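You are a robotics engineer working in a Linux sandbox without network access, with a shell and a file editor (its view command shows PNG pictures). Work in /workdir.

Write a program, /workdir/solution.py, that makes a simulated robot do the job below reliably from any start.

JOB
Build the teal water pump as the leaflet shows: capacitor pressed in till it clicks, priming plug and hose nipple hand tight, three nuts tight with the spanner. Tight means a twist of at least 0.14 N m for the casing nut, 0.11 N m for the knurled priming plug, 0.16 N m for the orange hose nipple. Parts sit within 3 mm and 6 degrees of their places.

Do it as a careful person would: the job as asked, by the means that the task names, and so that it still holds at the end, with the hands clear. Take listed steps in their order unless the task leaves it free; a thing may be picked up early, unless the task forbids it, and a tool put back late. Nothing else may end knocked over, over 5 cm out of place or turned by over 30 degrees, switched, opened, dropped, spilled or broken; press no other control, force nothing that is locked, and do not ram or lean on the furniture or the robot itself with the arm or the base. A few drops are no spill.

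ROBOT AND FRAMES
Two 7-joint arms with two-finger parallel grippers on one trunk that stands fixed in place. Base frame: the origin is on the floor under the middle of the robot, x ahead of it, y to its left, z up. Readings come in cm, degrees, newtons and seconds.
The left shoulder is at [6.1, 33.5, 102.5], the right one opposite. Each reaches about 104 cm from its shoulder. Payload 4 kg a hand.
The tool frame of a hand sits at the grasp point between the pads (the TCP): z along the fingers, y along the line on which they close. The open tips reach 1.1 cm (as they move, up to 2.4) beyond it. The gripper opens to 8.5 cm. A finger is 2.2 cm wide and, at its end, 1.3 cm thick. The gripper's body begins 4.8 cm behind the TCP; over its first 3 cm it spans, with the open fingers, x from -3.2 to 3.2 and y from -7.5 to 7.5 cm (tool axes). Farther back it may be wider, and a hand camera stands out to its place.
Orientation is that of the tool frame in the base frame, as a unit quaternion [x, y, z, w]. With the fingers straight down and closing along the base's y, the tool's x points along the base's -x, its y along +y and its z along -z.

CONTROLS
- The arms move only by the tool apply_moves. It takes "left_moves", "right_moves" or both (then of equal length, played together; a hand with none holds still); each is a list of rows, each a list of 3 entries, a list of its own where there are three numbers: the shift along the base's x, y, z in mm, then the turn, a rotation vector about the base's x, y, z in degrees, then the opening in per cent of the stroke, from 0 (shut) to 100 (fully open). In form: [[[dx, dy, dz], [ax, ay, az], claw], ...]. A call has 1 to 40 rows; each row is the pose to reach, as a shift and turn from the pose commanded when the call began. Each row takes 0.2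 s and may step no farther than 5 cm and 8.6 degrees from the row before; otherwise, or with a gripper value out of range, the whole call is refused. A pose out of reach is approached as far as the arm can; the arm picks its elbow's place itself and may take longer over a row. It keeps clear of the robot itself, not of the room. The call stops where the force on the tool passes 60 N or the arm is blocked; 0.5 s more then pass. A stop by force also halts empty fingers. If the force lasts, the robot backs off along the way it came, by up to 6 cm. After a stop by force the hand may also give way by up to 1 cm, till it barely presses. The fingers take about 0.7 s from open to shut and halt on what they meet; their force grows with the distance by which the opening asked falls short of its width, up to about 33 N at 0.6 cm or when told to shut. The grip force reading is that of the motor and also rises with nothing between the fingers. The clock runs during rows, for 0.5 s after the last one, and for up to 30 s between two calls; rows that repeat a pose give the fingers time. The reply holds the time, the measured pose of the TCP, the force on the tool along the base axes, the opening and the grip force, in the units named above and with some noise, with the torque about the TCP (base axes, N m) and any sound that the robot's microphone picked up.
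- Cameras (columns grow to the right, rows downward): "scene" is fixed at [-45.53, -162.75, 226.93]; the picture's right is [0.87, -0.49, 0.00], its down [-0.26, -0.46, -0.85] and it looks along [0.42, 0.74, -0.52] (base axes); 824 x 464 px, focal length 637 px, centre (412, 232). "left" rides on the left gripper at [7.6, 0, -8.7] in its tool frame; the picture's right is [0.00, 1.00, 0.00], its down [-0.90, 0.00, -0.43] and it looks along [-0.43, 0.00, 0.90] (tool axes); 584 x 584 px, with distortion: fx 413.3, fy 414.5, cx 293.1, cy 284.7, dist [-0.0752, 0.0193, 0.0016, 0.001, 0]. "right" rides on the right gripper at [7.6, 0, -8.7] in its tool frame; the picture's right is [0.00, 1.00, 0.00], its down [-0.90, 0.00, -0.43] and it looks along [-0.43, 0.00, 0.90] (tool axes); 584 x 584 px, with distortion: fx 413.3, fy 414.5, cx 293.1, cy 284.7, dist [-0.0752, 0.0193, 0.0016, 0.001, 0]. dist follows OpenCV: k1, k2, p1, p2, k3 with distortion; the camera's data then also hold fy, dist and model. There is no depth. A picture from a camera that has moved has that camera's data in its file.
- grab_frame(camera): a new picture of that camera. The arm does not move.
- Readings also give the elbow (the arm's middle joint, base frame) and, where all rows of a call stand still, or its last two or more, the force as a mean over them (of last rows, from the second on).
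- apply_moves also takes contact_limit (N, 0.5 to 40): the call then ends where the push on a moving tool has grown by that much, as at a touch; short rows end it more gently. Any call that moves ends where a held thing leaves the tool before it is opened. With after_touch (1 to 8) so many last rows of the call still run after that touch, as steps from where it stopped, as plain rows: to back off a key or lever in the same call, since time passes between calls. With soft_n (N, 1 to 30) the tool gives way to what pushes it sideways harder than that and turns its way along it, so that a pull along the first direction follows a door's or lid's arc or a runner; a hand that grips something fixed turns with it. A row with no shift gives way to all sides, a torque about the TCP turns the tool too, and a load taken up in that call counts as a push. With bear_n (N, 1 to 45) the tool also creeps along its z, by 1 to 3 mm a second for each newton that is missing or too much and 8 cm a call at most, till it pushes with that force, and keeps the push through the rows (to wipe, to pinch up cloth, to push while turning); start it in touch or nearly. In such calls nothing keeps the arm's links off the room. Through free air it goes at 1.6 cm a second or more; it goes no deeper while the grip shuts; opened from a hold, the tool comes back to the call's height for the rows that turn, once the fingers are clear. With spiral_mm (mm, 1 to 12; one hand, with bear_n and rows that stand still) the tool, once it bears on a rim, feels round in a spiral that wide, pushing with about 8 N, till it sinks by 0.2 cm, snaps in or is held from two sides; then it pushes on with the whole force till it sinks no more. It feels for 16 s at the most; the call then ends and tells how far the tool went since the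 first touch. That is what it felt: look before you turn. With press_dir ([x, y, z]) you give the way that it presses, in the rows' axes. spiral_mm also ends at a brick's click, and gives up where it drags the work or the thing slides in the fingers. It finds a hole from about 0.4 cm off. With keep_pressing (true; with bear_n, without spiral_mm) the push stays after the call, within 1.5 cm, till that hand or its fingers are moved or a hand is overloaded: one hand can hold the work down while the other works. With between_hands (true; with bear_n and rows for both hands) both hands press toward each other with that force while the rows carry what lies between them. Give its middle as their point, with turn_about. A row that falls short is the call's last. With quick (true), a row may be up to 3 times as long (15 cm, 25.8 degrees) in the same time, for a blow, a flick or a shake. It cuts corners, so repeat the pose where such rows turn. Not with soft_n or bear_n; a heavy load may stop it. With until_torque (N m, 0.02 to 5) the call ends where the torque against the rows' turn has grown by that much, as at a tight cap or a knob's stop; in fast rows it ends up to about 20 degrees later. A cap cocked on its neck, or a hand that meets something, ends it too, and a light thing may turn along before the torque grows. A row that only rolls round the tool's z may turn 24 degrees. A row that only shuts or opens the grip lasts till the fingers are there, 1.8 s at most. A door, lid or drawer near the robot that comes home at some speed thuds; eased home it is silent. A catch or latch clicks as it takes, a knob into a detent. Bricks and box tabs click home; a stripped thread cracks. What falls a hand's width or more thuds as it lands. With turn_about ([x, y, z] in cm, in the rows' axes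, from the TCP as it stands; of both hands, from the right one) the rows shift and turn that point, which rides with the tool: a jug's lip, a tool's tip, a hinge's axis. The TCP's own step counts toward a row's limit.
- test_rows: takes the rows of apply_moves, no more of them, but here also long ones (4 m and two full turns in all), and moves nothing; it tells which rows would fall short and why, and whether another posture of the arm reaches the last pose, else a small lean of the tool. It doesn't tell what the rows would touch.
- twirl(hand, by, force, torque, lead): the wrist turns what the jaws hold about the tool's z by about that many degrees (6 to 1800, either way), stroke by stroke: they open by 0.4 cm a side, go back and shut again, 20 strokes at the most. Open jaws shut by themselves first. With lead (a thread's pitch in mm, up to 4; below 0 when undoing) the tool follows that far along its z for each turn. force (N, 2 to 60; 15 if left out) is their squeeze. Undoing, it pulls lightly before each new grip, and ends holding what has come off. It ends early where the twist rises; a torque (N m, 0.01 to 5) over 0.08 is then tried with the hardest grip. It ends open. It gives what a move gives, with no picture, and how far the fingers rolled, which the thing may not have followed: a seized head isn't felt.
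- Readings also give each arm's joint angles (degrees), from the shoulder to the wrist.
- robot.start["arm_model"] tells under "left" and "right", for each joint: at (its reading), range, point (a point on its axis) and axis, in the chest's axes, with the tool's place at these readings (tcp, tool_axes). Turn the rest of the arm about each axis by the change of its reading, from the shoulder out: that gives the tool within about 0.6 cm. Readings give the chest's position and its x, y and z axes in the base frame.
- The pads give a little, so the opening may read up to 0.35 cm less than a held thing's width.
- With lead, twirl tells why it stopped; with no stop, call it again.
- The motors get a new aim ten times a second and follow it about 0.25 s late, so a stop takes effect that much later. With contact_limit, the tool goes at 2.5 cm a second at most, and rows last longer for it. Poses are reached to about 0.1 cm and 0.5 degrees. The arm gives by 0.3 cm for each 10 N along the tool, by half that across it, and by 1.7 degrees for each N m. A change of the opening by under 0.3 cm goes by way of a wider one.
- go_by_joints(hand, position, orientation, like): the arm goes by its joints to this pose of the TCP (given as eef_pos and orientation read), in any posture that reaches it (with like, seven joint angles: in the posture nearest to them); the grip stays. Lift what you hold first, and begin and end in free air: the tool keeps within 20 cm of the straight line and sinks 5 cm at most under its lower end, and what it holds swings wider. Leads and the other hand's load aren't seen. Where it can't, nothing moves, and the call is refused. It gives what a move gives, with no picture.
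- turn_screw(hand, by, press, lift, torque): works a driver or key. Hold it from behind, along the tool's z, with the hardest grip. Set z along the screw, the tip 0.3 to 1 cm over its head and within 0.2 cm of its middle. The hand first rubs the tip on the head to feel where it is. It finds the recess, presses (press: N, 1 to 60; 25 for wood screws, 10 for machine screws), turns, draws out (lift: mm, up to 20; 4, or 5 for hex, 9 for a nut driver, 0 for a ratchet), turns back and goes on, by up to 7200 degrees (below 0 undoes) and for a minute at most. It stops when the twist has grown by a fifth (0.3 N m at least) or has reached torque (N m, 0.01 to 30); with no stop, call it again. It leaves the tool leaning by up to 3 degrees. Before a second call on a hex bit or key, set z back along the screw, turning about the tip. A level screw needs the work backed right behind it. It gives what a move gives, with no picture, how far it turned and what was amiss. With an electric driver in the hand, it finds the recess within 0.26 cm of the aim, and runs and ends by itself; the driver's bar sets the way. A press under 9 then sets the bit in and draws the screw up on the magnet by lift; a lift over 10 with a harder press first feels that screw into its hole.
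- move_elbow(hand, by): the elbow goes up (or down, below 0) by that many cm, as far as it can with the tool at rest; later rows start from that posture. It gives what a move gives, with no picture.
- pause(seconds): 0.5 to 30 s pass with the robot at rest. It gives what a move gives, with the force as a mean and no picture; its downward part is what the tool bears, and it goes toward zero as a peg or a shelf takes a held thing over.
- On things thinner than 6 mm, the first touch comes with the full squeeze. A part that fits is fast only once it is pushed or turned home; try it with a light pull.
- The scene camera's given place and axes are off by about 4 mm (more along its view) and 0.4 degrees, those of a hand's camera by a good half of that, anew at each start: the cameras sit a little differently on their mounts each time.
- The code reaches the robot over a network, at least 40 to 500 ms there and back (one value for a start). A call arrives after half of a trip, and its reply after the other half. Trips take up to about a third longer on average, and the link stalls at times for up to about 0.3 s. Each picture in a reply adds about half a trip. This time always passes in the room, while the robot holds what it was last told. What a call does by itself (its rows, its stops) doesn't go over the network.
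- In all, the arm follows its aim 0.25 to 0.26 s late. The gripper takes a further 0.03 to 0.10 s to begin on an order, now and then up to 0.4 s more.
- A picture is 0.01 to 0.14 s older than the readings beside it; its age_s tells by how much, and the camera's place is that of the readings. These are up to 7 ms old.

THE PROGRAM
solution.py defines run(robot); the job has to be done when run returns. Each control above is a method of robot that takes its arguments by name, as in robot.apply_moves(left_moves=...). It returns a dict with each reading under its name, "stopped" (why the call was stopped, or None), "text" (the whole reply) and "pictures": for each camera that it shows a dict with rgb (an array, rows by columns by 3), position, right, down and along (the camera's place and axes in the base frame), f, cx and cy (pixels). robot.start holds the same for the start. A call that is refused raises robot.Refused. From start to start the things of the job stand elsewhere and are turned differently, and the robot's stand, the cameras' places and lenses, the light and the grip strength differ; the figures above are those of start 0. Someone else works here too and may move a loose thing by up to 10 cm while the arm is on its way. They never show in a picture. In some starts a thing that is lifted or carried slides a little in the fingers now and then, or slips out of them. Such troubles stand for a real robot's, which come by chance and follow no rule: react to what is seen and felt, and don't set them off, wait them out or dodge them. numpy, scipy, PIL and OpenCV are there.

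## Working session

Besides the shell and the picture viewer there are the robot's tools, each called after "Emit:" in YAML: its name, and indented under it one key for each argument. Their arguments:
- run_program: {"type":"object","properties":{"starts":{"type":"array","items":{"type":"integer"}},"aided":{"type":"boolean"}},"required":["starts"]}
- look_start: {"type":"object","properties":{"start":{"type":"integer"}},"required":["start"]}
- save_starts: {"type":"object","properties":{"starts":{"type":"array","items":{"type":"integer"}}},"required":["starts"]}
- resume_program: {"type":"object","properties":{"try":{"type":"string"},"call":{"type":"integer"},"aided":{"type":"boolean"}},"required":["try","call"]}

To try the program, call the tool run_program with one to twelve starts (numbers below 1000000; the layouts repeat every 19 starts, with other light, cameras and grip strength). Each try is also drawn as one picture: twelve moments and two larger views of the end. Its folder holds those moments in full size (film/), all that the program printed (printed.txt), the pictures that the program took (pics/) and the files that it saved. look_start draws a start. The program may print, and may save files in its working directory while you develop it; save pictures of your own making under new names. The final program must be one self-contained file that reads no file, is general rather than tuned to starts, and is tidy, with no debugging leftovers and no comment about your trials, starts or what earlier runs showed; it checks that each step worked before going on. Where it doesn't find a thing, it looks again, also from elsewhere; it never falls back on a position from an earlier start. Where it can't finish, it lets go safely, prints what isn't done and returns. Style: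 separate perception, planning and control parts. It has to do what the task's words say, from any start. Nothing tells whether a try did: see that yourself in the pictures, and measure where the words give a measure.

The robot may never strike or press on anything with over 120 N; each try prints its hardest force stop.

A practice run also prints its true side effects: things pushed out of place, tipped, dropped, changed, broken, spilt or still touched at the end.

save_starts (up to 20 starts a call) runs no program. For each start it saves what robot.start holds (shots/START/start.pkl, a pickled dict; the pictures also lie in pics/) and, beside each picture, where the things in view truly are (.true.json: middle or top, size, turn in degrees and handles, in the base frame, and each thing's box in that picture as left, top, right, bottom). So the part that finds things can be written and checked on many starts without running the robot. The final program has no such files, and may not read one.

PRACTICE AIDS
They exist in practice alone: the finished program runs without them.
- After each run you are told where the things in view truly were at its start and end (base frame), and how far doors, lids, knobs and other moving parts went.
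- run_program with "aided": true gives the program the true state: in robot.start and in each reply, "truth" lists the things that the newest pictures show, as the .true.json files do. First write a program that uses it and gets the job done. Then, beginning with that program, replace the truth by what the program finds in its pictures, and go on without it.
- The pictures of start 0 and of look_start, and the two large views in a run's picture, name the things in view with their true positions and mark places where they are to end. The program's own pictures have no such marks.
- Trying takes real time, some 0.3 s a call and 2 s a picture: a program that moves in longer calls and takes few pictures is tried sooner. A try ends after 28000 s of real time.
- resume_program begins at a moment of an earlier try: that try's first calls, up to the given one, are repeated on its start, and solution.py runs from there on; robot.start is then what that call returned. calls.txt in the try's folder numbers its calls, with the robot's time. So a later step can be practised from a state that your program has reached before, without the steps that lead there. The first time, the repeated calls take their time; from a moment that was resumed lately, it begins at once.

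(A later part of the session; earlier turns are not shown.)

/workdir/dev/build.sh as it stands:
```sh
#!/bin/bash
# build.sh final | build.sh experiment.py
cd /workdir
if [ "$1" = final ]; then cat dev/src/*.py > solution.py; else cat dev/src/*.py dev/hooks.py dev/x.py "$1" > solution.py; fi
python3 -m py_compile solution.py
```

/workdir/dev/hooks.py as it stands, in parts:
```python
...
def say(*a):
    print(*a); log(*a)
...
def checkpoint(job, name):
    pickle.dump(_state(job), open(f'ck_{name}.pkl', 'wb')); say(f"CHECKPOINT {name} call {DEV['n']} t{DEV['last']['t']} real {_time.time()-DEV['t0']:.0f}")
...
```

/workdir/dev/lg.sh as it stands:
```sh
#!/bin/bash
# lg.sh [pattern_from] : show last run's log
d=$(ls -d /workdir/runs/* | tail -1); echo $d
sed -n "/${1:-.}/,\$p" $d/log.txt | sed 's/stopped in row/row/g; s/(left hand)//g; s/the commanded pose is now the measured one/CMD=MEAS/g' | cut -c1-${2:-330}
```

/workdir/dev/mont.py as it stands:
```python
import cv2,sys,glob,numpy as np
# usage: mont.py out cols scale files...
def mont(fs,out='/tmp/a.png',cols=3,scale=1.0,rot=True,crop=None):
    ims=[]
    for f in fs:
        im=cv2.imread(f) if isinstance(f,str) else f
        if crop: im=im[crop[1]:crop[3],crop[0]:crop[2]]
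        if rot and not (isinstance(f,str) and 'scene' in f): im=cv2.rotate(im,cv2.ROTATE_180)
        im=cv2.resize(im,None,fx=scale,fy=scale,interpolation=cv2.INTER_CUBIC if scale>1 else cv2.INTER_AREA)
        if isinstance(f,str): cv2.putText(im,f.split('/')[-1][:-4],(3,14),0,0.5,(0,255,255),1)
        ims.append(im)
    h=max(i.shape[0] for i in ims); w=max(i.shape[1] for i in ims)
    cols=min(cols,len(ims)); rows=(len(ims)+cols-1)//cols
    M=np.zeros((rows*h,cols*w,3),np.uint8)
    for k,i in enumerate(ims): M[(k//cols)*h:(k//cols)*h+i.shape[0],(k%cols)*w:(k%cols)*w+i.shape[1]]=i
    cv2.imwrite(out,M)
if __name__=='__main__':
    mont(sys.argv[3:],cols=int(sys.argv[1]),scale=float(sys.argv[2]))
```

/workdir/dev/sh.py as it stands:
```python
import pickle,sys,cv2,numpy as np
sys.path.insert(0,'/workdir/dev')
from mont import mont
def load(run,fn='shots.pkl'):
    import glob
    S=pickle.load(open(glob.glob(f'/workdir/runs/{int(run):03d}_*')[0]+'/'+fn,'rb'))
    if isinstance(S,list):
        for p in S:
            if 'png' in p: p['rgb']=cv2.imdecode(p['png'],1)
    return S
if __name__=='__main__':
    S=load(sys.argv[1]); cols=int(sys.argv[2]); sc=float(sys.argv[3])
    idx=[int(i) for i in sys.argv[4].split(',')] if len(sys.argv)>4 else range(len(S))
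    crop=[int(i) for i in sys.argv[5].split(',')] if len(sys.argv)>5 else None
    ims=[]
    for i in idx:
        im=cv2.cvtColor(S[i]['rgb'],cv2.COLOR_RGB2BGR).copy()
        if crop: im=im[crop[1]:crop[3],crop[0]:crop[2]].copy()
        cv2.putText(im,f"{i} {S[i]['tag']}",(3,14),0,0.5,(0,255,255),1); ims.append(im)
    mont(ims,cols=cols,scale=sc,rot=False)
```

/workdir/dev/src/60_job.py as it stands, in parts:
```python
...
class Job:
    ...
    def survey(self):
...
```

```bash
cd /workdir; dev/lg.sh . 250 | sed 's/T housing/H/; s/q3,4=[0-9,]* //' | grep -v '^#[0-9]* pause' | head -130;  python3 dev/sh.py 22 4 0.55 0,1,2,3,4,6,11,12,13,14,15,16,17,18,19,23
```

```text
/workdir/runs/022_start0
#409 apply [3] [0.0,0.0,0.0] r0.0 c22  t689.6 R3 -> [73.63,42.53,90.27] y75.8 l0.3 F[-0.8,-0.1,-0.8] T[-0.04,-0.02,0.0] w1.97 g0.1 e30 
#410 apply [2] [0.0,0.0,60.0] r0.0 c22  t690.6 R4 -> [73.76,42.33,96.36] y75.9 l0.2 F[0.3,0.1,-0.5] T[0.02,-0.04,-0.01] w1.97 g0.1 e34 
#411 apply [1] [-7.9,-1.0,6.4] r0.0 c22  t691.4 R5 -> [72.87,42.29,96.89] y75.8 l0.3 F[-0.3,1.2,-1.3] T[-0.04,0.01,0.03] w1.97 g0.1 e32 
#412 go_by   t694.6 R7 -> [68.5,19.86,97.03] y0.1 l0.2 F[0.3,-1.5,0.5] T[0.01,0.02,0.02] w1.97 g0.1 e25 
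#413 apply [5] [0.0,0.0,-133.3] r0.0 c22  t696.2 R8 -> [68.55,19.92,83.72] y0.1 l0.1 F[-0.4,0.0,-0.2] T[0.0,0.01,0.03] w1.97 g0.0 e24 
#414 apply [3] [0.0,0.0,0.0] r0.0 c45  t697.7 R9 -> [68.52,19.9,83.75] y0.2 l0.1 F[0.4,0.3,-0.3] T[0.01,0.02,0.01] w3.85 g0.1 e24 
#416 picture 0
   H [70.8, 37.6, 81.4] y-138.0 t0; casing [71.9, 35.2, 89.7] y-138.0 t0; nut [60.9, 19.8, 75.5] y-82.0 t0; nut [62.1, 10.8, 75.5] y-82.0 t0; plug [68.5, 19.9, 76.1] y-90.0 t0; nipple [68.5, 13.5, 77.2] y-90.0 t0; plug [75.5, -7.2, 74.6] y-90
  spot priming plug (68.54,19.86,75.05) y0.0 l0.0 0.61
#417 apply [3] [0.4,0.1,-41.5] r0.0 c45  t700.2 R12 -> [68.49,19.95,79.59] y0.2 l0.1 F[-0.5,0.6,0.0] T[-0.04,0.0,-0.01] w3.85 g0.1 e24 
#418 apply [4] [0.0,0.0,-10.0] r0.0 c45  t701.5 R13 -> [68.58,19.93,78.65] y0.2 l0.1 F[0.3,0.3,0.2] T[-0.03,0.02,-0.01] w3.85 g0.0 e24 
#419 apply [4] [-0.2,-0.4,-0.8] r0.0 c45  t702.9 R14 -> [68.55,19.85,78.44] y0.2 l0.1 F[0.6,0.2,0.2] T[0.02,-0.01,0.01] w3.85 g0.1 e24 
#420 apply [3] [0.0,0.0,0.0] r0.0 c0  t704.5 R16 -> [68.56,19.86,78.46] y0.2 l0.2 F[0.3,0.7,0.1] T[0.03,-0.03,-0.01] w2.16 g33.1 e24 
#421 apply [3] [0.0,0.0,30.0] r0.0 c0  t705.6 R16 -> [68.53,19.9,81.4] y0.2 l0.1 F[0.0,0.2,-0.3] T[-0.01,-0.01,0.0] w2.16 g32.9 e24 
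#423 picture 1
   H [70.8, 37.6, 81.4] y-138.0 t0; casing [71.9, 35.2, 89.7] y-138.0 t0; nut [60.9, 19.8, 75.5] y-82.0 t0; nut [62.1, 10.8, 75.5] y-82.0 t0; plug [68.5, 19.9, 79.0] y-90.0 t0; nipple [68.5, 13.5, 77.2] y-90.0 t0; plug [75.5, -7.2, 74.6] y-90
  inhand priming plug d [ 0.02 -0.02  0.04] [-0.4  0.   0. ] 0.62 prior score [0.59] w 2.16
p[-0.01  0.02  3.37] r[179.4   0.4   0.2]
#424 apply [6] [0.2,0.6,175.5] r0.3 c0  t708.7 R20 -> [68.48,19.92,98.91] y0.2 l0.2 F[0.0,-0.1,-1.1] T[-0.03,-0.01,0.0] w2.16 g32.5 e25 
#425 go_by   t712.4 R23 -> [63.18,31.18,98.96] y-48.0 l15.0 F[0.4,0.4,-0.7] T[-0.01,0.02,0.0] w2.16 g32.9 e31 
#426 apply [1] [0.0,0.0,-13.8] r0.0 c0  t713.2 R24 -> [63.2,31.15,97.65] y-48.0 l15.0 F[-0.1,-0.3,0.1] T[-0.02,0.0,-0.03] w2.16 g32.8 e31 
#428 picture 2
   H [70.8, 37.6, 81.4] y-138.0 t0; casing [71.9, 35.2, 89.7] y-138.0 t0; nut [60.9, 19.8, 75.5] y-82.0 t0; nut [62.1, 10.8, 75.5] y-82.0 t0; plug [63.8, 31.2, 95.4] y-136.0 t15; nipple [68.5, 13.5, 77.2] y-90.0 t0
  pump (71.77,36.47,74.06) y-48.1 l0.0 0.47
  inhand priming plug p[-0.   -0.06 -0.  ] r[-0.6 -0.5  0.2] 0.64
#429 apply [3] [69.3,-0.2,-14.0] r15.0 c0  t715.9 R28 -> [70.28,31.14,96.26] y-47.9 l0.9 F[0.2,-0.4,0.5] T[-0.02,0.02,0.01] w2.16 g33.3 e31 
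#430 apply [4] [-2.0,-0.2,-8.4] r0.4 c0  t717.2 R29 -> [70.01,31.13,95.38] y-48.4 l1.0 F[0.3,0.1,-0.3] T[-0.01,0.0,-0.03] w2.16 g33.5 e31 
#431 apply [4] [0.4,-0.1,0.2] r0.5 c0  t718.6 R30 -> [70.01,31.14,95.36] y-47.9 l0.9 F[0.4,0.1,-0.2] T[0.02,0.0,0.05] w2.16 g32.5 e31 
#432 apply [4] [0.4,-0.1,0.3] r0.0 c0  t720.0 R31 -> [70.1,31.09,95.44] y-47.9 l0.9 F[0.0,0.2,-1.2] T[0.02,0.02,-0.02] w2.16 g33.0 e30 
#434 picture 3
   H [70.8, 37.6, 81.4] y-138.0 t0; casing [71.9, 35.2, 89.7] y-138.0 t0; nut [60.9, 19.8, 75.5] y-82.0 t0; nut [62.1, 10.8, 75.5] y-82.0 t0; plug [70.1, 31.2, 93.1] y-138.0 t1; nipple [68.5, 13.5, 77.2] y-90.0 t0
#435 apply [18] [-0.0,-0.0,-14.0] r0.0 c0 {'contact_limit': 4} t723.7 R40 -> [70.01,31.14,94.8] y-47.9 l1.2 F[0.4,0.7,-1.0] T[-0.06,0.01,0.0] w2.16 g32.9 e31 row 10 : the force on the tool changed by as much as was asked; the commanded pose
  lowered 0.66 of 1.40 F[ 0.4  0.7 -1. ] row 10 : the force
(2.72,-4.87,17.33) y0.2 l0.4
#437 picture 4
   H [70.8, 37.6, 81.4] y-138.0 t0; casing [71.9, 35.2, 89.7] y-138.0 t0; nut [60.9, 19.8, 75.5] y-82.0 t0; plug [70.0, 31.2, 92.4] y-139.0 t0; nipple [68.5, 13.5, 77.2] y-90.0 t0
CHECKPOINT plug call 437 t724.7 real 46
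#438 twirl  {'by': 720,'force': 15,'torque': 0.16,'lead': 1.25} t782.9 R188 -> [70.0,31.11,94.5] y-48.3 l0.7 F[-0.4,0.0,-0.2] T[0.02,0.04,-0.03] w3.25 g0.1 q3,4=-2,46 e33 fingers rolled: 720.0 | strokes: 6
['chest axes: [[1.0, 0.0, 0.0], [0.0, 1.0, 0.0], [0.0, 0.0, 1.0]]', 'fingers rolled: 720.0', 'strokes: 6'] None
#440 picture 5
   H [70.8, 37.6, 81.4] y-138.0 t0; casing [71.9, 35.2, 89.7] y-138.0 t0; nut [60.9, 19.8, 75.5] y-82.0 t0; nut [62.1, 10.8, 75.5] y-82.0 t0; plug [70.1, 31.2, 92.1] y-138.0 t0; nipple [68.5, 13.5, 77.2] y-90.0 t0
#441 twirl  {'by': 720,'force': 15,'torque': 0.16,'lead': 1.25} t822.9 R292 -> [69.99,31.16,94.45] y14.8 l0.8 F[-0.1,1.1,0.5] T[0.02,0.03,0.01] w3.18 g0.1 e31 fingers rolled: 339.0 | strokes: 5 | stopped: the twist at the wrist rose to the 
['fingers rolled: 339.0', 'strokes: 5', 'stopped: the twist at the wrist rose to the torque asked for'] the twist at the wrist rose to the torque asked for
#443 picture 6
   H [70.8, 37.6, 81.4] y-138.0 t0; casing [71.9, 35.2, 89.7] y-138.0 t0; nut [60.9, 19.8, 75.5] y-82.0 t0; nut [73.5, 41.8, 87.9] y-10.0 t0; nut [62.1, 10.8, 75.5] y-82.0 t0; plug [70.0, 31.2, 91.9] y-132.0 t0; nipple [68.5, 13.5, 77.2] y-90
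#444 twirl  {'by': 720,'force': 15,'torque': 0.16,'lead': 1.25} t835.3 R323 -> [70.0,31.16,94.45] y11.5 l0.9 F[0.4,-0.4,1.0] T[0.02,0.01,0.03] w3.18 g0.1 e31 fingers rolled: 2.0 | strokes: 2 | stopped: the twist at the wrist rose to the tor
['fingers rolled: 2.0', 'strokes: 2', 'stopped: the twist at the wrist rose to the torque asked for'] the twist at the wrist rose to the torque asked for
#446 picture 7
   H [70.8, 37.6, 81.4] y-138.0 t0; casing [71.9, 35.2, 89.7] y-138.0 t0; nut [60.9, 19.8, 75.5] y-82.0 t0; nut [73.5, 41.8, 87.9] y-9.0 t0; nut [62.1, 10.8, 75.5] y-82.0 t0; plug [70.0, 31.2, 91.9] y-135.0 t0; nipple [68.5, 13.5, 77.2] y-90.
#447 twirl  {'by': 720,'force': 15,'torque': 0.16,'lead': 1.25} t847.7 R353 -> [70.01,31.16,94.45] y6.8 l0.9 F[0.0,0.1,0.9] T[-0.01,0.02,0.0] w3.18 g0.1 e31 fingers rolled: 2.0 | strokes: 2 | stopped: the twist at the wrist rose to the torq
['fingers rolled: 2.0', 'strokes: 2', 'stopped: the twist at the wrist rose to the torque asked for'] the twist at the wrist rose to the torque asked for
#449 picture 8
   H [70.8, 37.6, 81.4] y-138.0 t0; casing [71.9, 35.2, 89.7] y-138.0 t0; nut [60.9, 19.8, 75.5] y-82.0 t0; nut [73.5, 41.8, 87.9] y-8.0 t0; nut [62.1, 10.8, 75.5] y-82.0 t0; plug [70.0, 31.2, 91.9] y-137.0 t0; nipple [68.5, 13.5, 77.2] y-90.
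#450 twirl  {'by': 720,'force': 15,'torque': 0.16,'lead': 1.25} t859.8 R382 -> [70.03,31.17,94.44] y3.0 l0.8 F[0.1,-0.3,-0.1] T[0.0,-0.02,-0.01] w3.23 g0.0 e31 fingers rolled: 1.0 | strokes: 2 | stopped: the twist at the wrist rose to the t
['fingers rolled: 1.0', 'strokes: 2', 'stopped: the twist at the wrist rose to the torque asked for'] the twist at the wrist rose to the torque asked for
#452 picture 9
   H [70.8, 37.6, 81.4] y-138.0 t0; casing [71.9, 35.2, 89.7] y-138.0 t0; nut [60.9, 19.8, 75.5] y-82.0 t0; nut [73.5, 41.8, 87.9] y-8.0 t0; nut [62.1, 10.8, 75.5] y-82.0 t0; plug [70.0, 31.2, 91.9] y-136.0 t0; nipple [68.5, 13.5, 77.2] y-90.
#453 twirl  {'by': 720,'force': 15,'torque': 0.16,'lead': 1.25} t871.5 R412 -> [70.03,31.17,94.45] y0.9 l0.7 F[-0.5,-0.4,-0.4] T[0.02,0.01,0.03] w3.23 g0.1 e31 fingers rolled: 1.0 | strokes: 2 | stopped: the twist at the wrist rose to the t
['fingers rolled: 1.0', 'strokes: 2', 'stopped: the twist at the wrist rose to the torque asked for'] the twist at the wrist rose to the torque asked for
#455 picture 10
   H [70.8, 37.6, 81.4] y-138.0 t0; casing [71.9, 35.2, 89.7] y-138.0 t0; nut [60.9, 19.8, 75.5] y-82.0 t0; nut [73.5, 41.8, 87.9] y-8.0 t0; nut [62.1, 10.8, 75.5] y-82.0 t0; plug [70.0, 31.2, 91.9] y-135.0 t0; nipple [68.5, 13.5, 77.2] y-90.
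#456 apply [3] [0.0,0.0,0.0] r0.0 c44  t873.8 R415 -> [70.03,31.17,94.45] y0.9 l0.7 F[-0.5,-0.6,-0.2] T[-0.03,0.01,0.0] w3.73 g0.1 e31 
#457 apply [2] [0.0,0.0,40.0] r0.0 c44  t874.8 R415 -> [70.02,31.18,98.41] y0.9 l0.7 F[-0.3,-0.5,-0.3] T[-0.01,0.01,0.01] w3.73 g0.1 e32 
#459 picture 11
   H [70.8, 37.6, 81.4] y-138.0 t0; casing [71.9, 35.2, 89.7] y-138.0 t0; nut [60.9, 19.8, 75.5] y-82.0 t0; nut [73.5, 41.8, 87.9] y-8.0 t0; nut [62.1, 10.8, 75.5] y-82.0 t0; plug [70.0, 31.2, 91.9] y-135.0 t0; nipple [68.5, 13.5, 77.2] y-90.
#460 go_by   t877.4 R418 -> [68.47,13.42,96.99] y-0.0 l0.3 F[0.3,0.5,-0.7] T[0.02,-0.01,-0.02] w3.73 g0.0 e22 
#461 apply [4] [0.0,0.0,-110.3] r0.0 c44  t878.8 R419 -> [68.39,13.46,85.98] y0.0 l0.1 F[-0.2,0.0,0.1] T[0.02,0.0,-0.05] w3.73 g0.0 e21 
#462 apply [3] [0.0,0.0,0.0] r0.0 c58  t880.2 R420 -> [68.38,13.5,85.94] y0.0 l0.1 F[-0.2,-0.3,0.2] T[0.0,0.01,-0.02] w4.93 g0.0 e21 
#464 picture 12
   H [70.8, 37.6, 81.4] y-138.0 t0; casing [71.9, 35.2, 89.7] y-138.0 t0; nut [62.1, 10.8, 75.5] y-82.0 t0; nipple [68.5, 13.5, 77.2] y-90.0 t0; plug [75.5, -7.2, 74.6] y-90.0 t90; plug [75.5, -11.2, 74.6] y-90.0 t90; plug [75.5, -15.2, 74.6]
  spot hose nipple (68.49,13.47,74.92) y0.0 l0.0 0.71
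#465 apply [5] [-0.1,0.1,-65.0] r0.0 c58  t883.1 R424 -> [68.39,13.32,79.45] y0.0 l0.1 F[-0.3,-0.5,-0.1] T[0.03,-0.02,-0.04] w4.93 g0.0 e20 
#466 apply [4] [0.0,0.0,-10.0] r0.0 c58  t884.5 R425 -> [68.43,13.44,78.42] y0.0 l0.1 F[-0.7,-0.1,-0.2] T[-0.02,-0.03,0.02] w4.93 g0.1 e21 
#467 apply [4] [0.4,0.2,0.3] r0.0 c58  t885.8 R426 -> [68.48,13.42,78.51] y0.0 l0.1 F[1.5,-0.7,-0.6] T[-0.03,-0.03,0.0] w4.93 g0.1 e21 
#468 apply [3] [0.0,0.0,0.0] r0.0 c0  t887.2 R427 -> [68.49,13.42,78.53] y0.0 l0.1 F[-1.3,1.0,0.4] T[0.01,-0.01,0.0] w3.31 g33.3 e21 
#469 apply [3] [0.0,0.0,30.0] r0.0 c0  t888.4 R429 -> [68.46,13.41,81.5] y0.0 l0.1 F[0.0,-0.2,-0.2] T[0.02,-0.03,-0.01] w3.31 g33.0 e21 
#471 picture 13
   H [70.8, 37.6, 81.4] y-138.0 t0; casing [71.9, 35.2, 89.7] y-138.0 t0; nut [62.1, 10.8, 75.5] y-82.0 t0; nipple [68.5, 13.4, 80.2] y-90.0 t1; plug [75.5, -7.2, 74.6] y-90.0 t90; plug [75.5, -11.2, 74.6] y-90.0 t90; plug [75.5, -15.2, 74.6]
  inhand hose nipple d [-0.01 -0.02  0.07] [ 0.8  1.1 -0. ] 0.62 prior score [0.27] w 3.31
p[-0.02 -0.03  3.54] r[-179.2   -0.    -2. ]
#472 apply [6] [-0.6,-0.7,175.0] r0.1 c0  t891.4 R433 -> [68.34,13.62,98.95] y0.1 l0.1 F[0.3,0.0,-0.4] T[-0.01,0.0,0.02] w3.31 g32.7 e22 
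#473 go_by   t895.8 R437 -> [64.76,36.42,98.98] y-48.9 l14.9 F[0.0,0.2,0.0] T[0.04,-0.02,-0.02] w3.31 g32.4 e33 
#475 picture 14
   H [70.8, 37.6, 81.4] y-138.0 t0; casing [71.9, 35.2, 89.7] y-138.0 t0; nut [60.9, 19.8, 75.5] y-82.0 t0; nut [73.5, 41.8, 87.9] y-8.0 t0; plug [70.0, 31.2, 91.9] y-135.0 t0; nipple [65.1, 36.4, 97.8] y-137.0 t15
  pump (71.75,36.48,74.06) y-48.1 l0.0 0.49
  inhand hose nipple p[-0.02 -0.03  0.05] r[ 0.6  0.7 -0.2] 0.6
#476 apply [3] [70.0,0.7,-14.6] r15.0 c0  t898.5 R441 -> [71.67,36.48,97.47] y-48.4 l0.9 F[0.0,-0.2,0.5] T[-0.03,0.02,-0.01] w3.31 g32.4 e34 
#477 apply [4] [0.0,0.0,-8.0] r0.0 c0  t900.1 R442 -> [71.67,36.48,96.68] y-48.4 l0.9 F[0.5,0.3,-0.1] T[0.01,-0.01,0.0] w3.31 g32.8 e34 
#478 apply [4] [0.4,0.2,0.4] r0.0 c0  t901.4 R444 -> [71.79,36.49,96.74] y-48.4 l0.9 F[-0.1,0.4,-0.5] T[-0.03,-0.02,0.0] w3.31 g31.9 e34 
#479 apply [4] [-0.3,0.1,0.0] r0.0 c0  t902.8 R445 -> [71.66,36.54,96.73] y-48.4 l0.9 F[-0.9,0.1,0.1] T[-0.05,0.02,0.03] w3.31 g32.3 e34 
#480 apply [4] [0.5,-0.2,0.1] r0.0 c0  t904.2 R446 -> [71.75,36.56,96.76] y-48.4 l0.9 F[0.0,-0.5,0.2] T[0.02,0.03,0.0] w3.31 g32.7 e34 
#482 picture 15
   H [70.8, 37.6, 81.4] y-138.0 t0; casing [71.9, 35.2, 89.7] y-138.0 t0; nut [60.9, 19.8, 75.5] y-82.0 t0; nut [73.5, 41.8, 87.9] y-8.0 t0; plug [70.0, 31.2, 91.9] y-135.0 t0; nipple [71.8, 36.5, 95.5] y-138.0 t1
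#483 apply [18] [-0.0,-0.0,-14.0] r0.0 c0 {'contact_limit': 4} t908.7 R457 -> [71.79,36.56,96.08] y-48.4 l0.9 F[1.2,0.2,-0.3] T[-0.02,-0.06,0.01] w3.31 g32.2 e34 row 14 : the force on the tool changed by as much as was asked; the commanded 
  lowered 0.67 of 1.40 F[ 1.2  0.2 -0.3] row 14 : the force
(-0.01,0.07,18.47) y-0.6 l0.2
#485 picture 16
   H [70.8, 37.6, 81.4] y-138.0 t0; casing [71.9, 35.2, 89.7] y-138.0 t0; nut [60.9, 19.8, 75.5] y-82.0 t0; nut [73.5, 41.8, 87.9] y-8.0 t0; plug [70.1, 31.2, 91.9] y-135.0 t0; nipple [71.8, 36.5, 94.8] y-138.0 t0
CHECKPOINT nipple call 485 t909.7 real 463
#486 twirl  {'by': 720,'force': 15,'torque': 0.22,'lead': 1.25} t971.6 R592 -> [71.78,36.62,95.92] y-49.0 l0.8 F[0.6,0.8,-0.3] T[-0.01,0.01,0.01] w4.9 g0.0 q3,4=-2,35 e36 fingers rolled: 720.0 | strokes: 6
['chest axes: [[1.0, 0.0, 0.0], [0.0, 1.0, 0.0], [0.0, 0.0, 1.0]]', 'fingers rolled: 720.0', 'strokes: 6'] None
#488 picture 17
   H [70.8, 37.6, 81.4] y-138.0 t0; casing [71.9, 35.2, 89.7] y-138.0 t0; nut [60.9, 19.8, 75.5] y-82.0 t0; nut [73.5, 41.8, 87.9] y-6.0 t0; plug [70.0, 31.2, 91.9] y-136.0 t0; nipple [71.8, 36.5, 94.4] y-139.0 t0
#489 twirl  {'by': 720,'force': 15,'torque': 0.22,'lead': 1.25} t1014.4 R680 -> [71.81,36.56,95.81] y18.6 l1.3 F[0.3,0.2,0.0] T[0.02,-0.01,0.01] w4.96 g0.2 e34 fingers rolled: 329.0 | strokes: 5 | stopped: the twist at the wrist rose to the
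['fingers rolled: 329.0', 'strokes: 5', 'stopped: the twist at the wrist rose to the torque asked for'] the twist at the wrist rose to the torque asked for
#491 picture 18
   H [70.8, 37.6, 81.4] y-138.0 t0; casing [71.9, 35.2, 89.7] y-138.0 t0; nut [73.5, 41.8, 87.9] y-4.0 t0; nut [62.1, 10.8, 75.5] y-82.0 t0; nipple [71.8, 36.5, 94.3] y-132.0 t0
#492 twirl  {'by': 720,'force': 15,'torque': 0.22,'lead': 1.25} t1027.3 R706 -> [71.8,36.57,95.84] y15.3 l1.1 F[0.5,-0.6,0.1] T[-0.02,0.02,0.04] w4.84 g0.0 e35 fingers rolled: 2.0 | strokes: 2 | stopped: the twist at the wrist rose to the t
['fingers rolled: 2.0', 'strokes: 2', 'stopped: the twist at the wrist rose to the torque asked for'] the twist at the wrist rose to the torque asked for
#494 picture 19
   H [70.8, 37.6, 81.4] y-138.0 t0; casing [71.9, 35.2, 89.7] y-138.0 t0; nut [73.5, 41.8, 87.9] y-4.0 t0; nut [62.1, 10.8, 75.5] y-82.0 t0; plug [70.0, 31.2, 91.9] y-136.0 t0; nipple [71.8, 36.5, 94.3] y-136.0 t0
#495 twirl  {'by': 720,'force': 15,'torque': 0.22,'lead': 1.25} t1040.5 R737 -> [71.8,36.59,95.89] y13.4 l1.1 F[-0.4,0.7,-0.1] T[0.06,0.03,0.0] w4.84 g0.1 e35 fingers rolled: 2.0 | strokes: 2 | stopped: the twist at the wrist rose to the to
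['fingers rolled: 2.0', 'strokes: 2', 'stopped: the twist at the wrist rose to the torque asked for'] the twist at the wrist rose to the torque asked for
#497 picture 20
   H [70.8, 37.6, 81.4] y-138.0 t0; casing [71.9, 35.3, 89.7] y-139.0 t0; nut [60.9, 19.8, 75.5] y-82.0 t0; nut [73.5, 41.8, 87.9] y-4.0 t0; nut [62.1, 10.8, 75.5] y-82.0 t0; plug [69.9, 31.2, 91.9] y-136.0 t0; nipple [71.7, 36.5, 94.3] y-136
#498 twirl  {'by': 720,'force': 15,'torque': 0.22,'lead': 1.25} t1053.5 R768 -> [71.83,36.59,95.91] y11.4 l1.2 F[-0.3,0.1,0.7] T[-0.02,0.02,0.01] w4.84 g0.1 e35 fingers rolled: 1.0 | strokes: 2 | stopped: the twist at the wrist rose to the 
['fingers rolled: 1.0', 'strokes: 2', 'stopped: the twist at the wrist rose to the torque asked for'] the twist at the wrist rose to the torque asked for
#500 picture 21
   H [70.8, 37.6, 81.4] y-138.0 t0; casing [71.8, 35.3, 89.7] y-139.0 t0; nut [60.9, 19.8, 75.5] y-82.0 t0; nut [73.5, 41.8, 87.9] y-4.0 t0; nut [62.1, 10.8, 75.5] y-82.0 t0; plug [69.9, 31.2, 91.9] y-137.0 t0; nipple [71.7, 36.5, 94.3] y-136
#501 twirl  {'by': 720,'force': 15,'torque': 0.22,'lead': 1.25} t1066.4 R798 -> [71.82,36.59,95.94] y8.1 l1.1 F[-1.1,0.3,-0.1] T[-0.02,0.0,-0.04] w4.84 g0.1 e35 fingers rolled: 2.0 | strokes: 2 | stopped: the twist at the wrist rose to the 
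['fingers rolled: 2.0', 'strokes: 2', 'stopped: the twist at the wrist rose to the torque asked for'] the twist at the wrist rose to the torque asked for
#503 picture 22
   H [70.8, 37.6, 81.4] y-141.0 t0; casing [71.8, 35.3, 89.7] y-142.0 t0; nut [60.9, 19.8, 75.5] y-82.0 t0; nut [73.7, 41.7, 87.9] y-7.0 t0; nut [62.1, 10.8, 75.5] y-82.0 t0; plug [69.6, 31.3, 91.9] y-139.0 t0; nipple [71.7, 36.5, 94.3] y-139
#504 apply [3] [0.0,0.0,0.0] r0.0 c56  t1068.7 R801 -> [71.82,36.59,95.94] y8.1 l1.1 F[0.9,-0.1,0.3] T[-0.01,0.0,-0.01] w4.84 g0.1 e35 
#505 apply [2] [0.0,0.0,40.0] r0.0 c56  t1069.9 R802 -> [71.74,36.63,99.9] y8.1 l1.1 F[-0.7,-0.7,0.6] T[0.0,-0.04,0.0] w4.84 g0.1 e35 
#507 picture 23
   H [70.8, 37.6, 81.4] y-141.0 t0; casing [71.8, 35.3, 89.7] y-142.0 t0; nut [60.9, 19.8, 75.5] y-82.0 t0; nut [73.7, 41.7, 87.9] y-7.0 t0; nut [62.1, 10.8, 75.5] y-82.0 t0; plug [69.6, 31.3, 91.9] y-139.0 t0; nipple [71.7, 36.5, 94.3] y-139
real 804 calls 507
```

View /tmp/a.png

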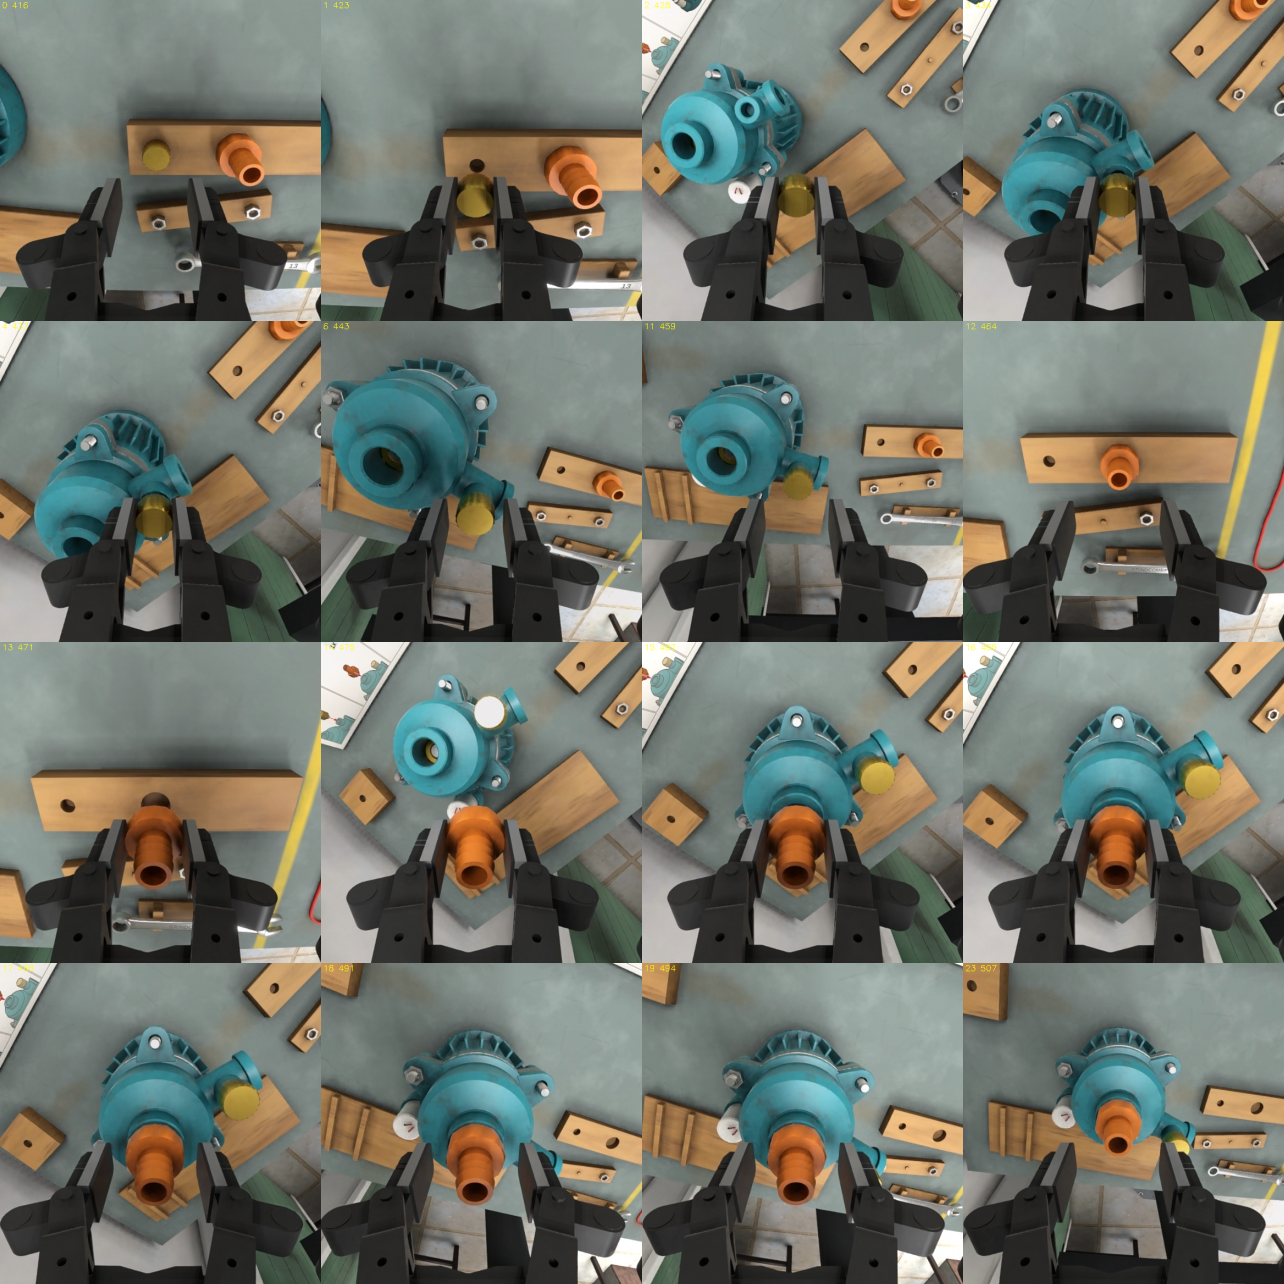

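```bash
cd /workdir
cat > dev/e.py <<'E'
def body(robot):
    job=Job(robot); say('wall',_time.time())
    job.survey(); say('wall',_time.time())
    checkpoint(job,'survey')
E
dev/build.sh dev/e.py
```

```text
(no output)
```

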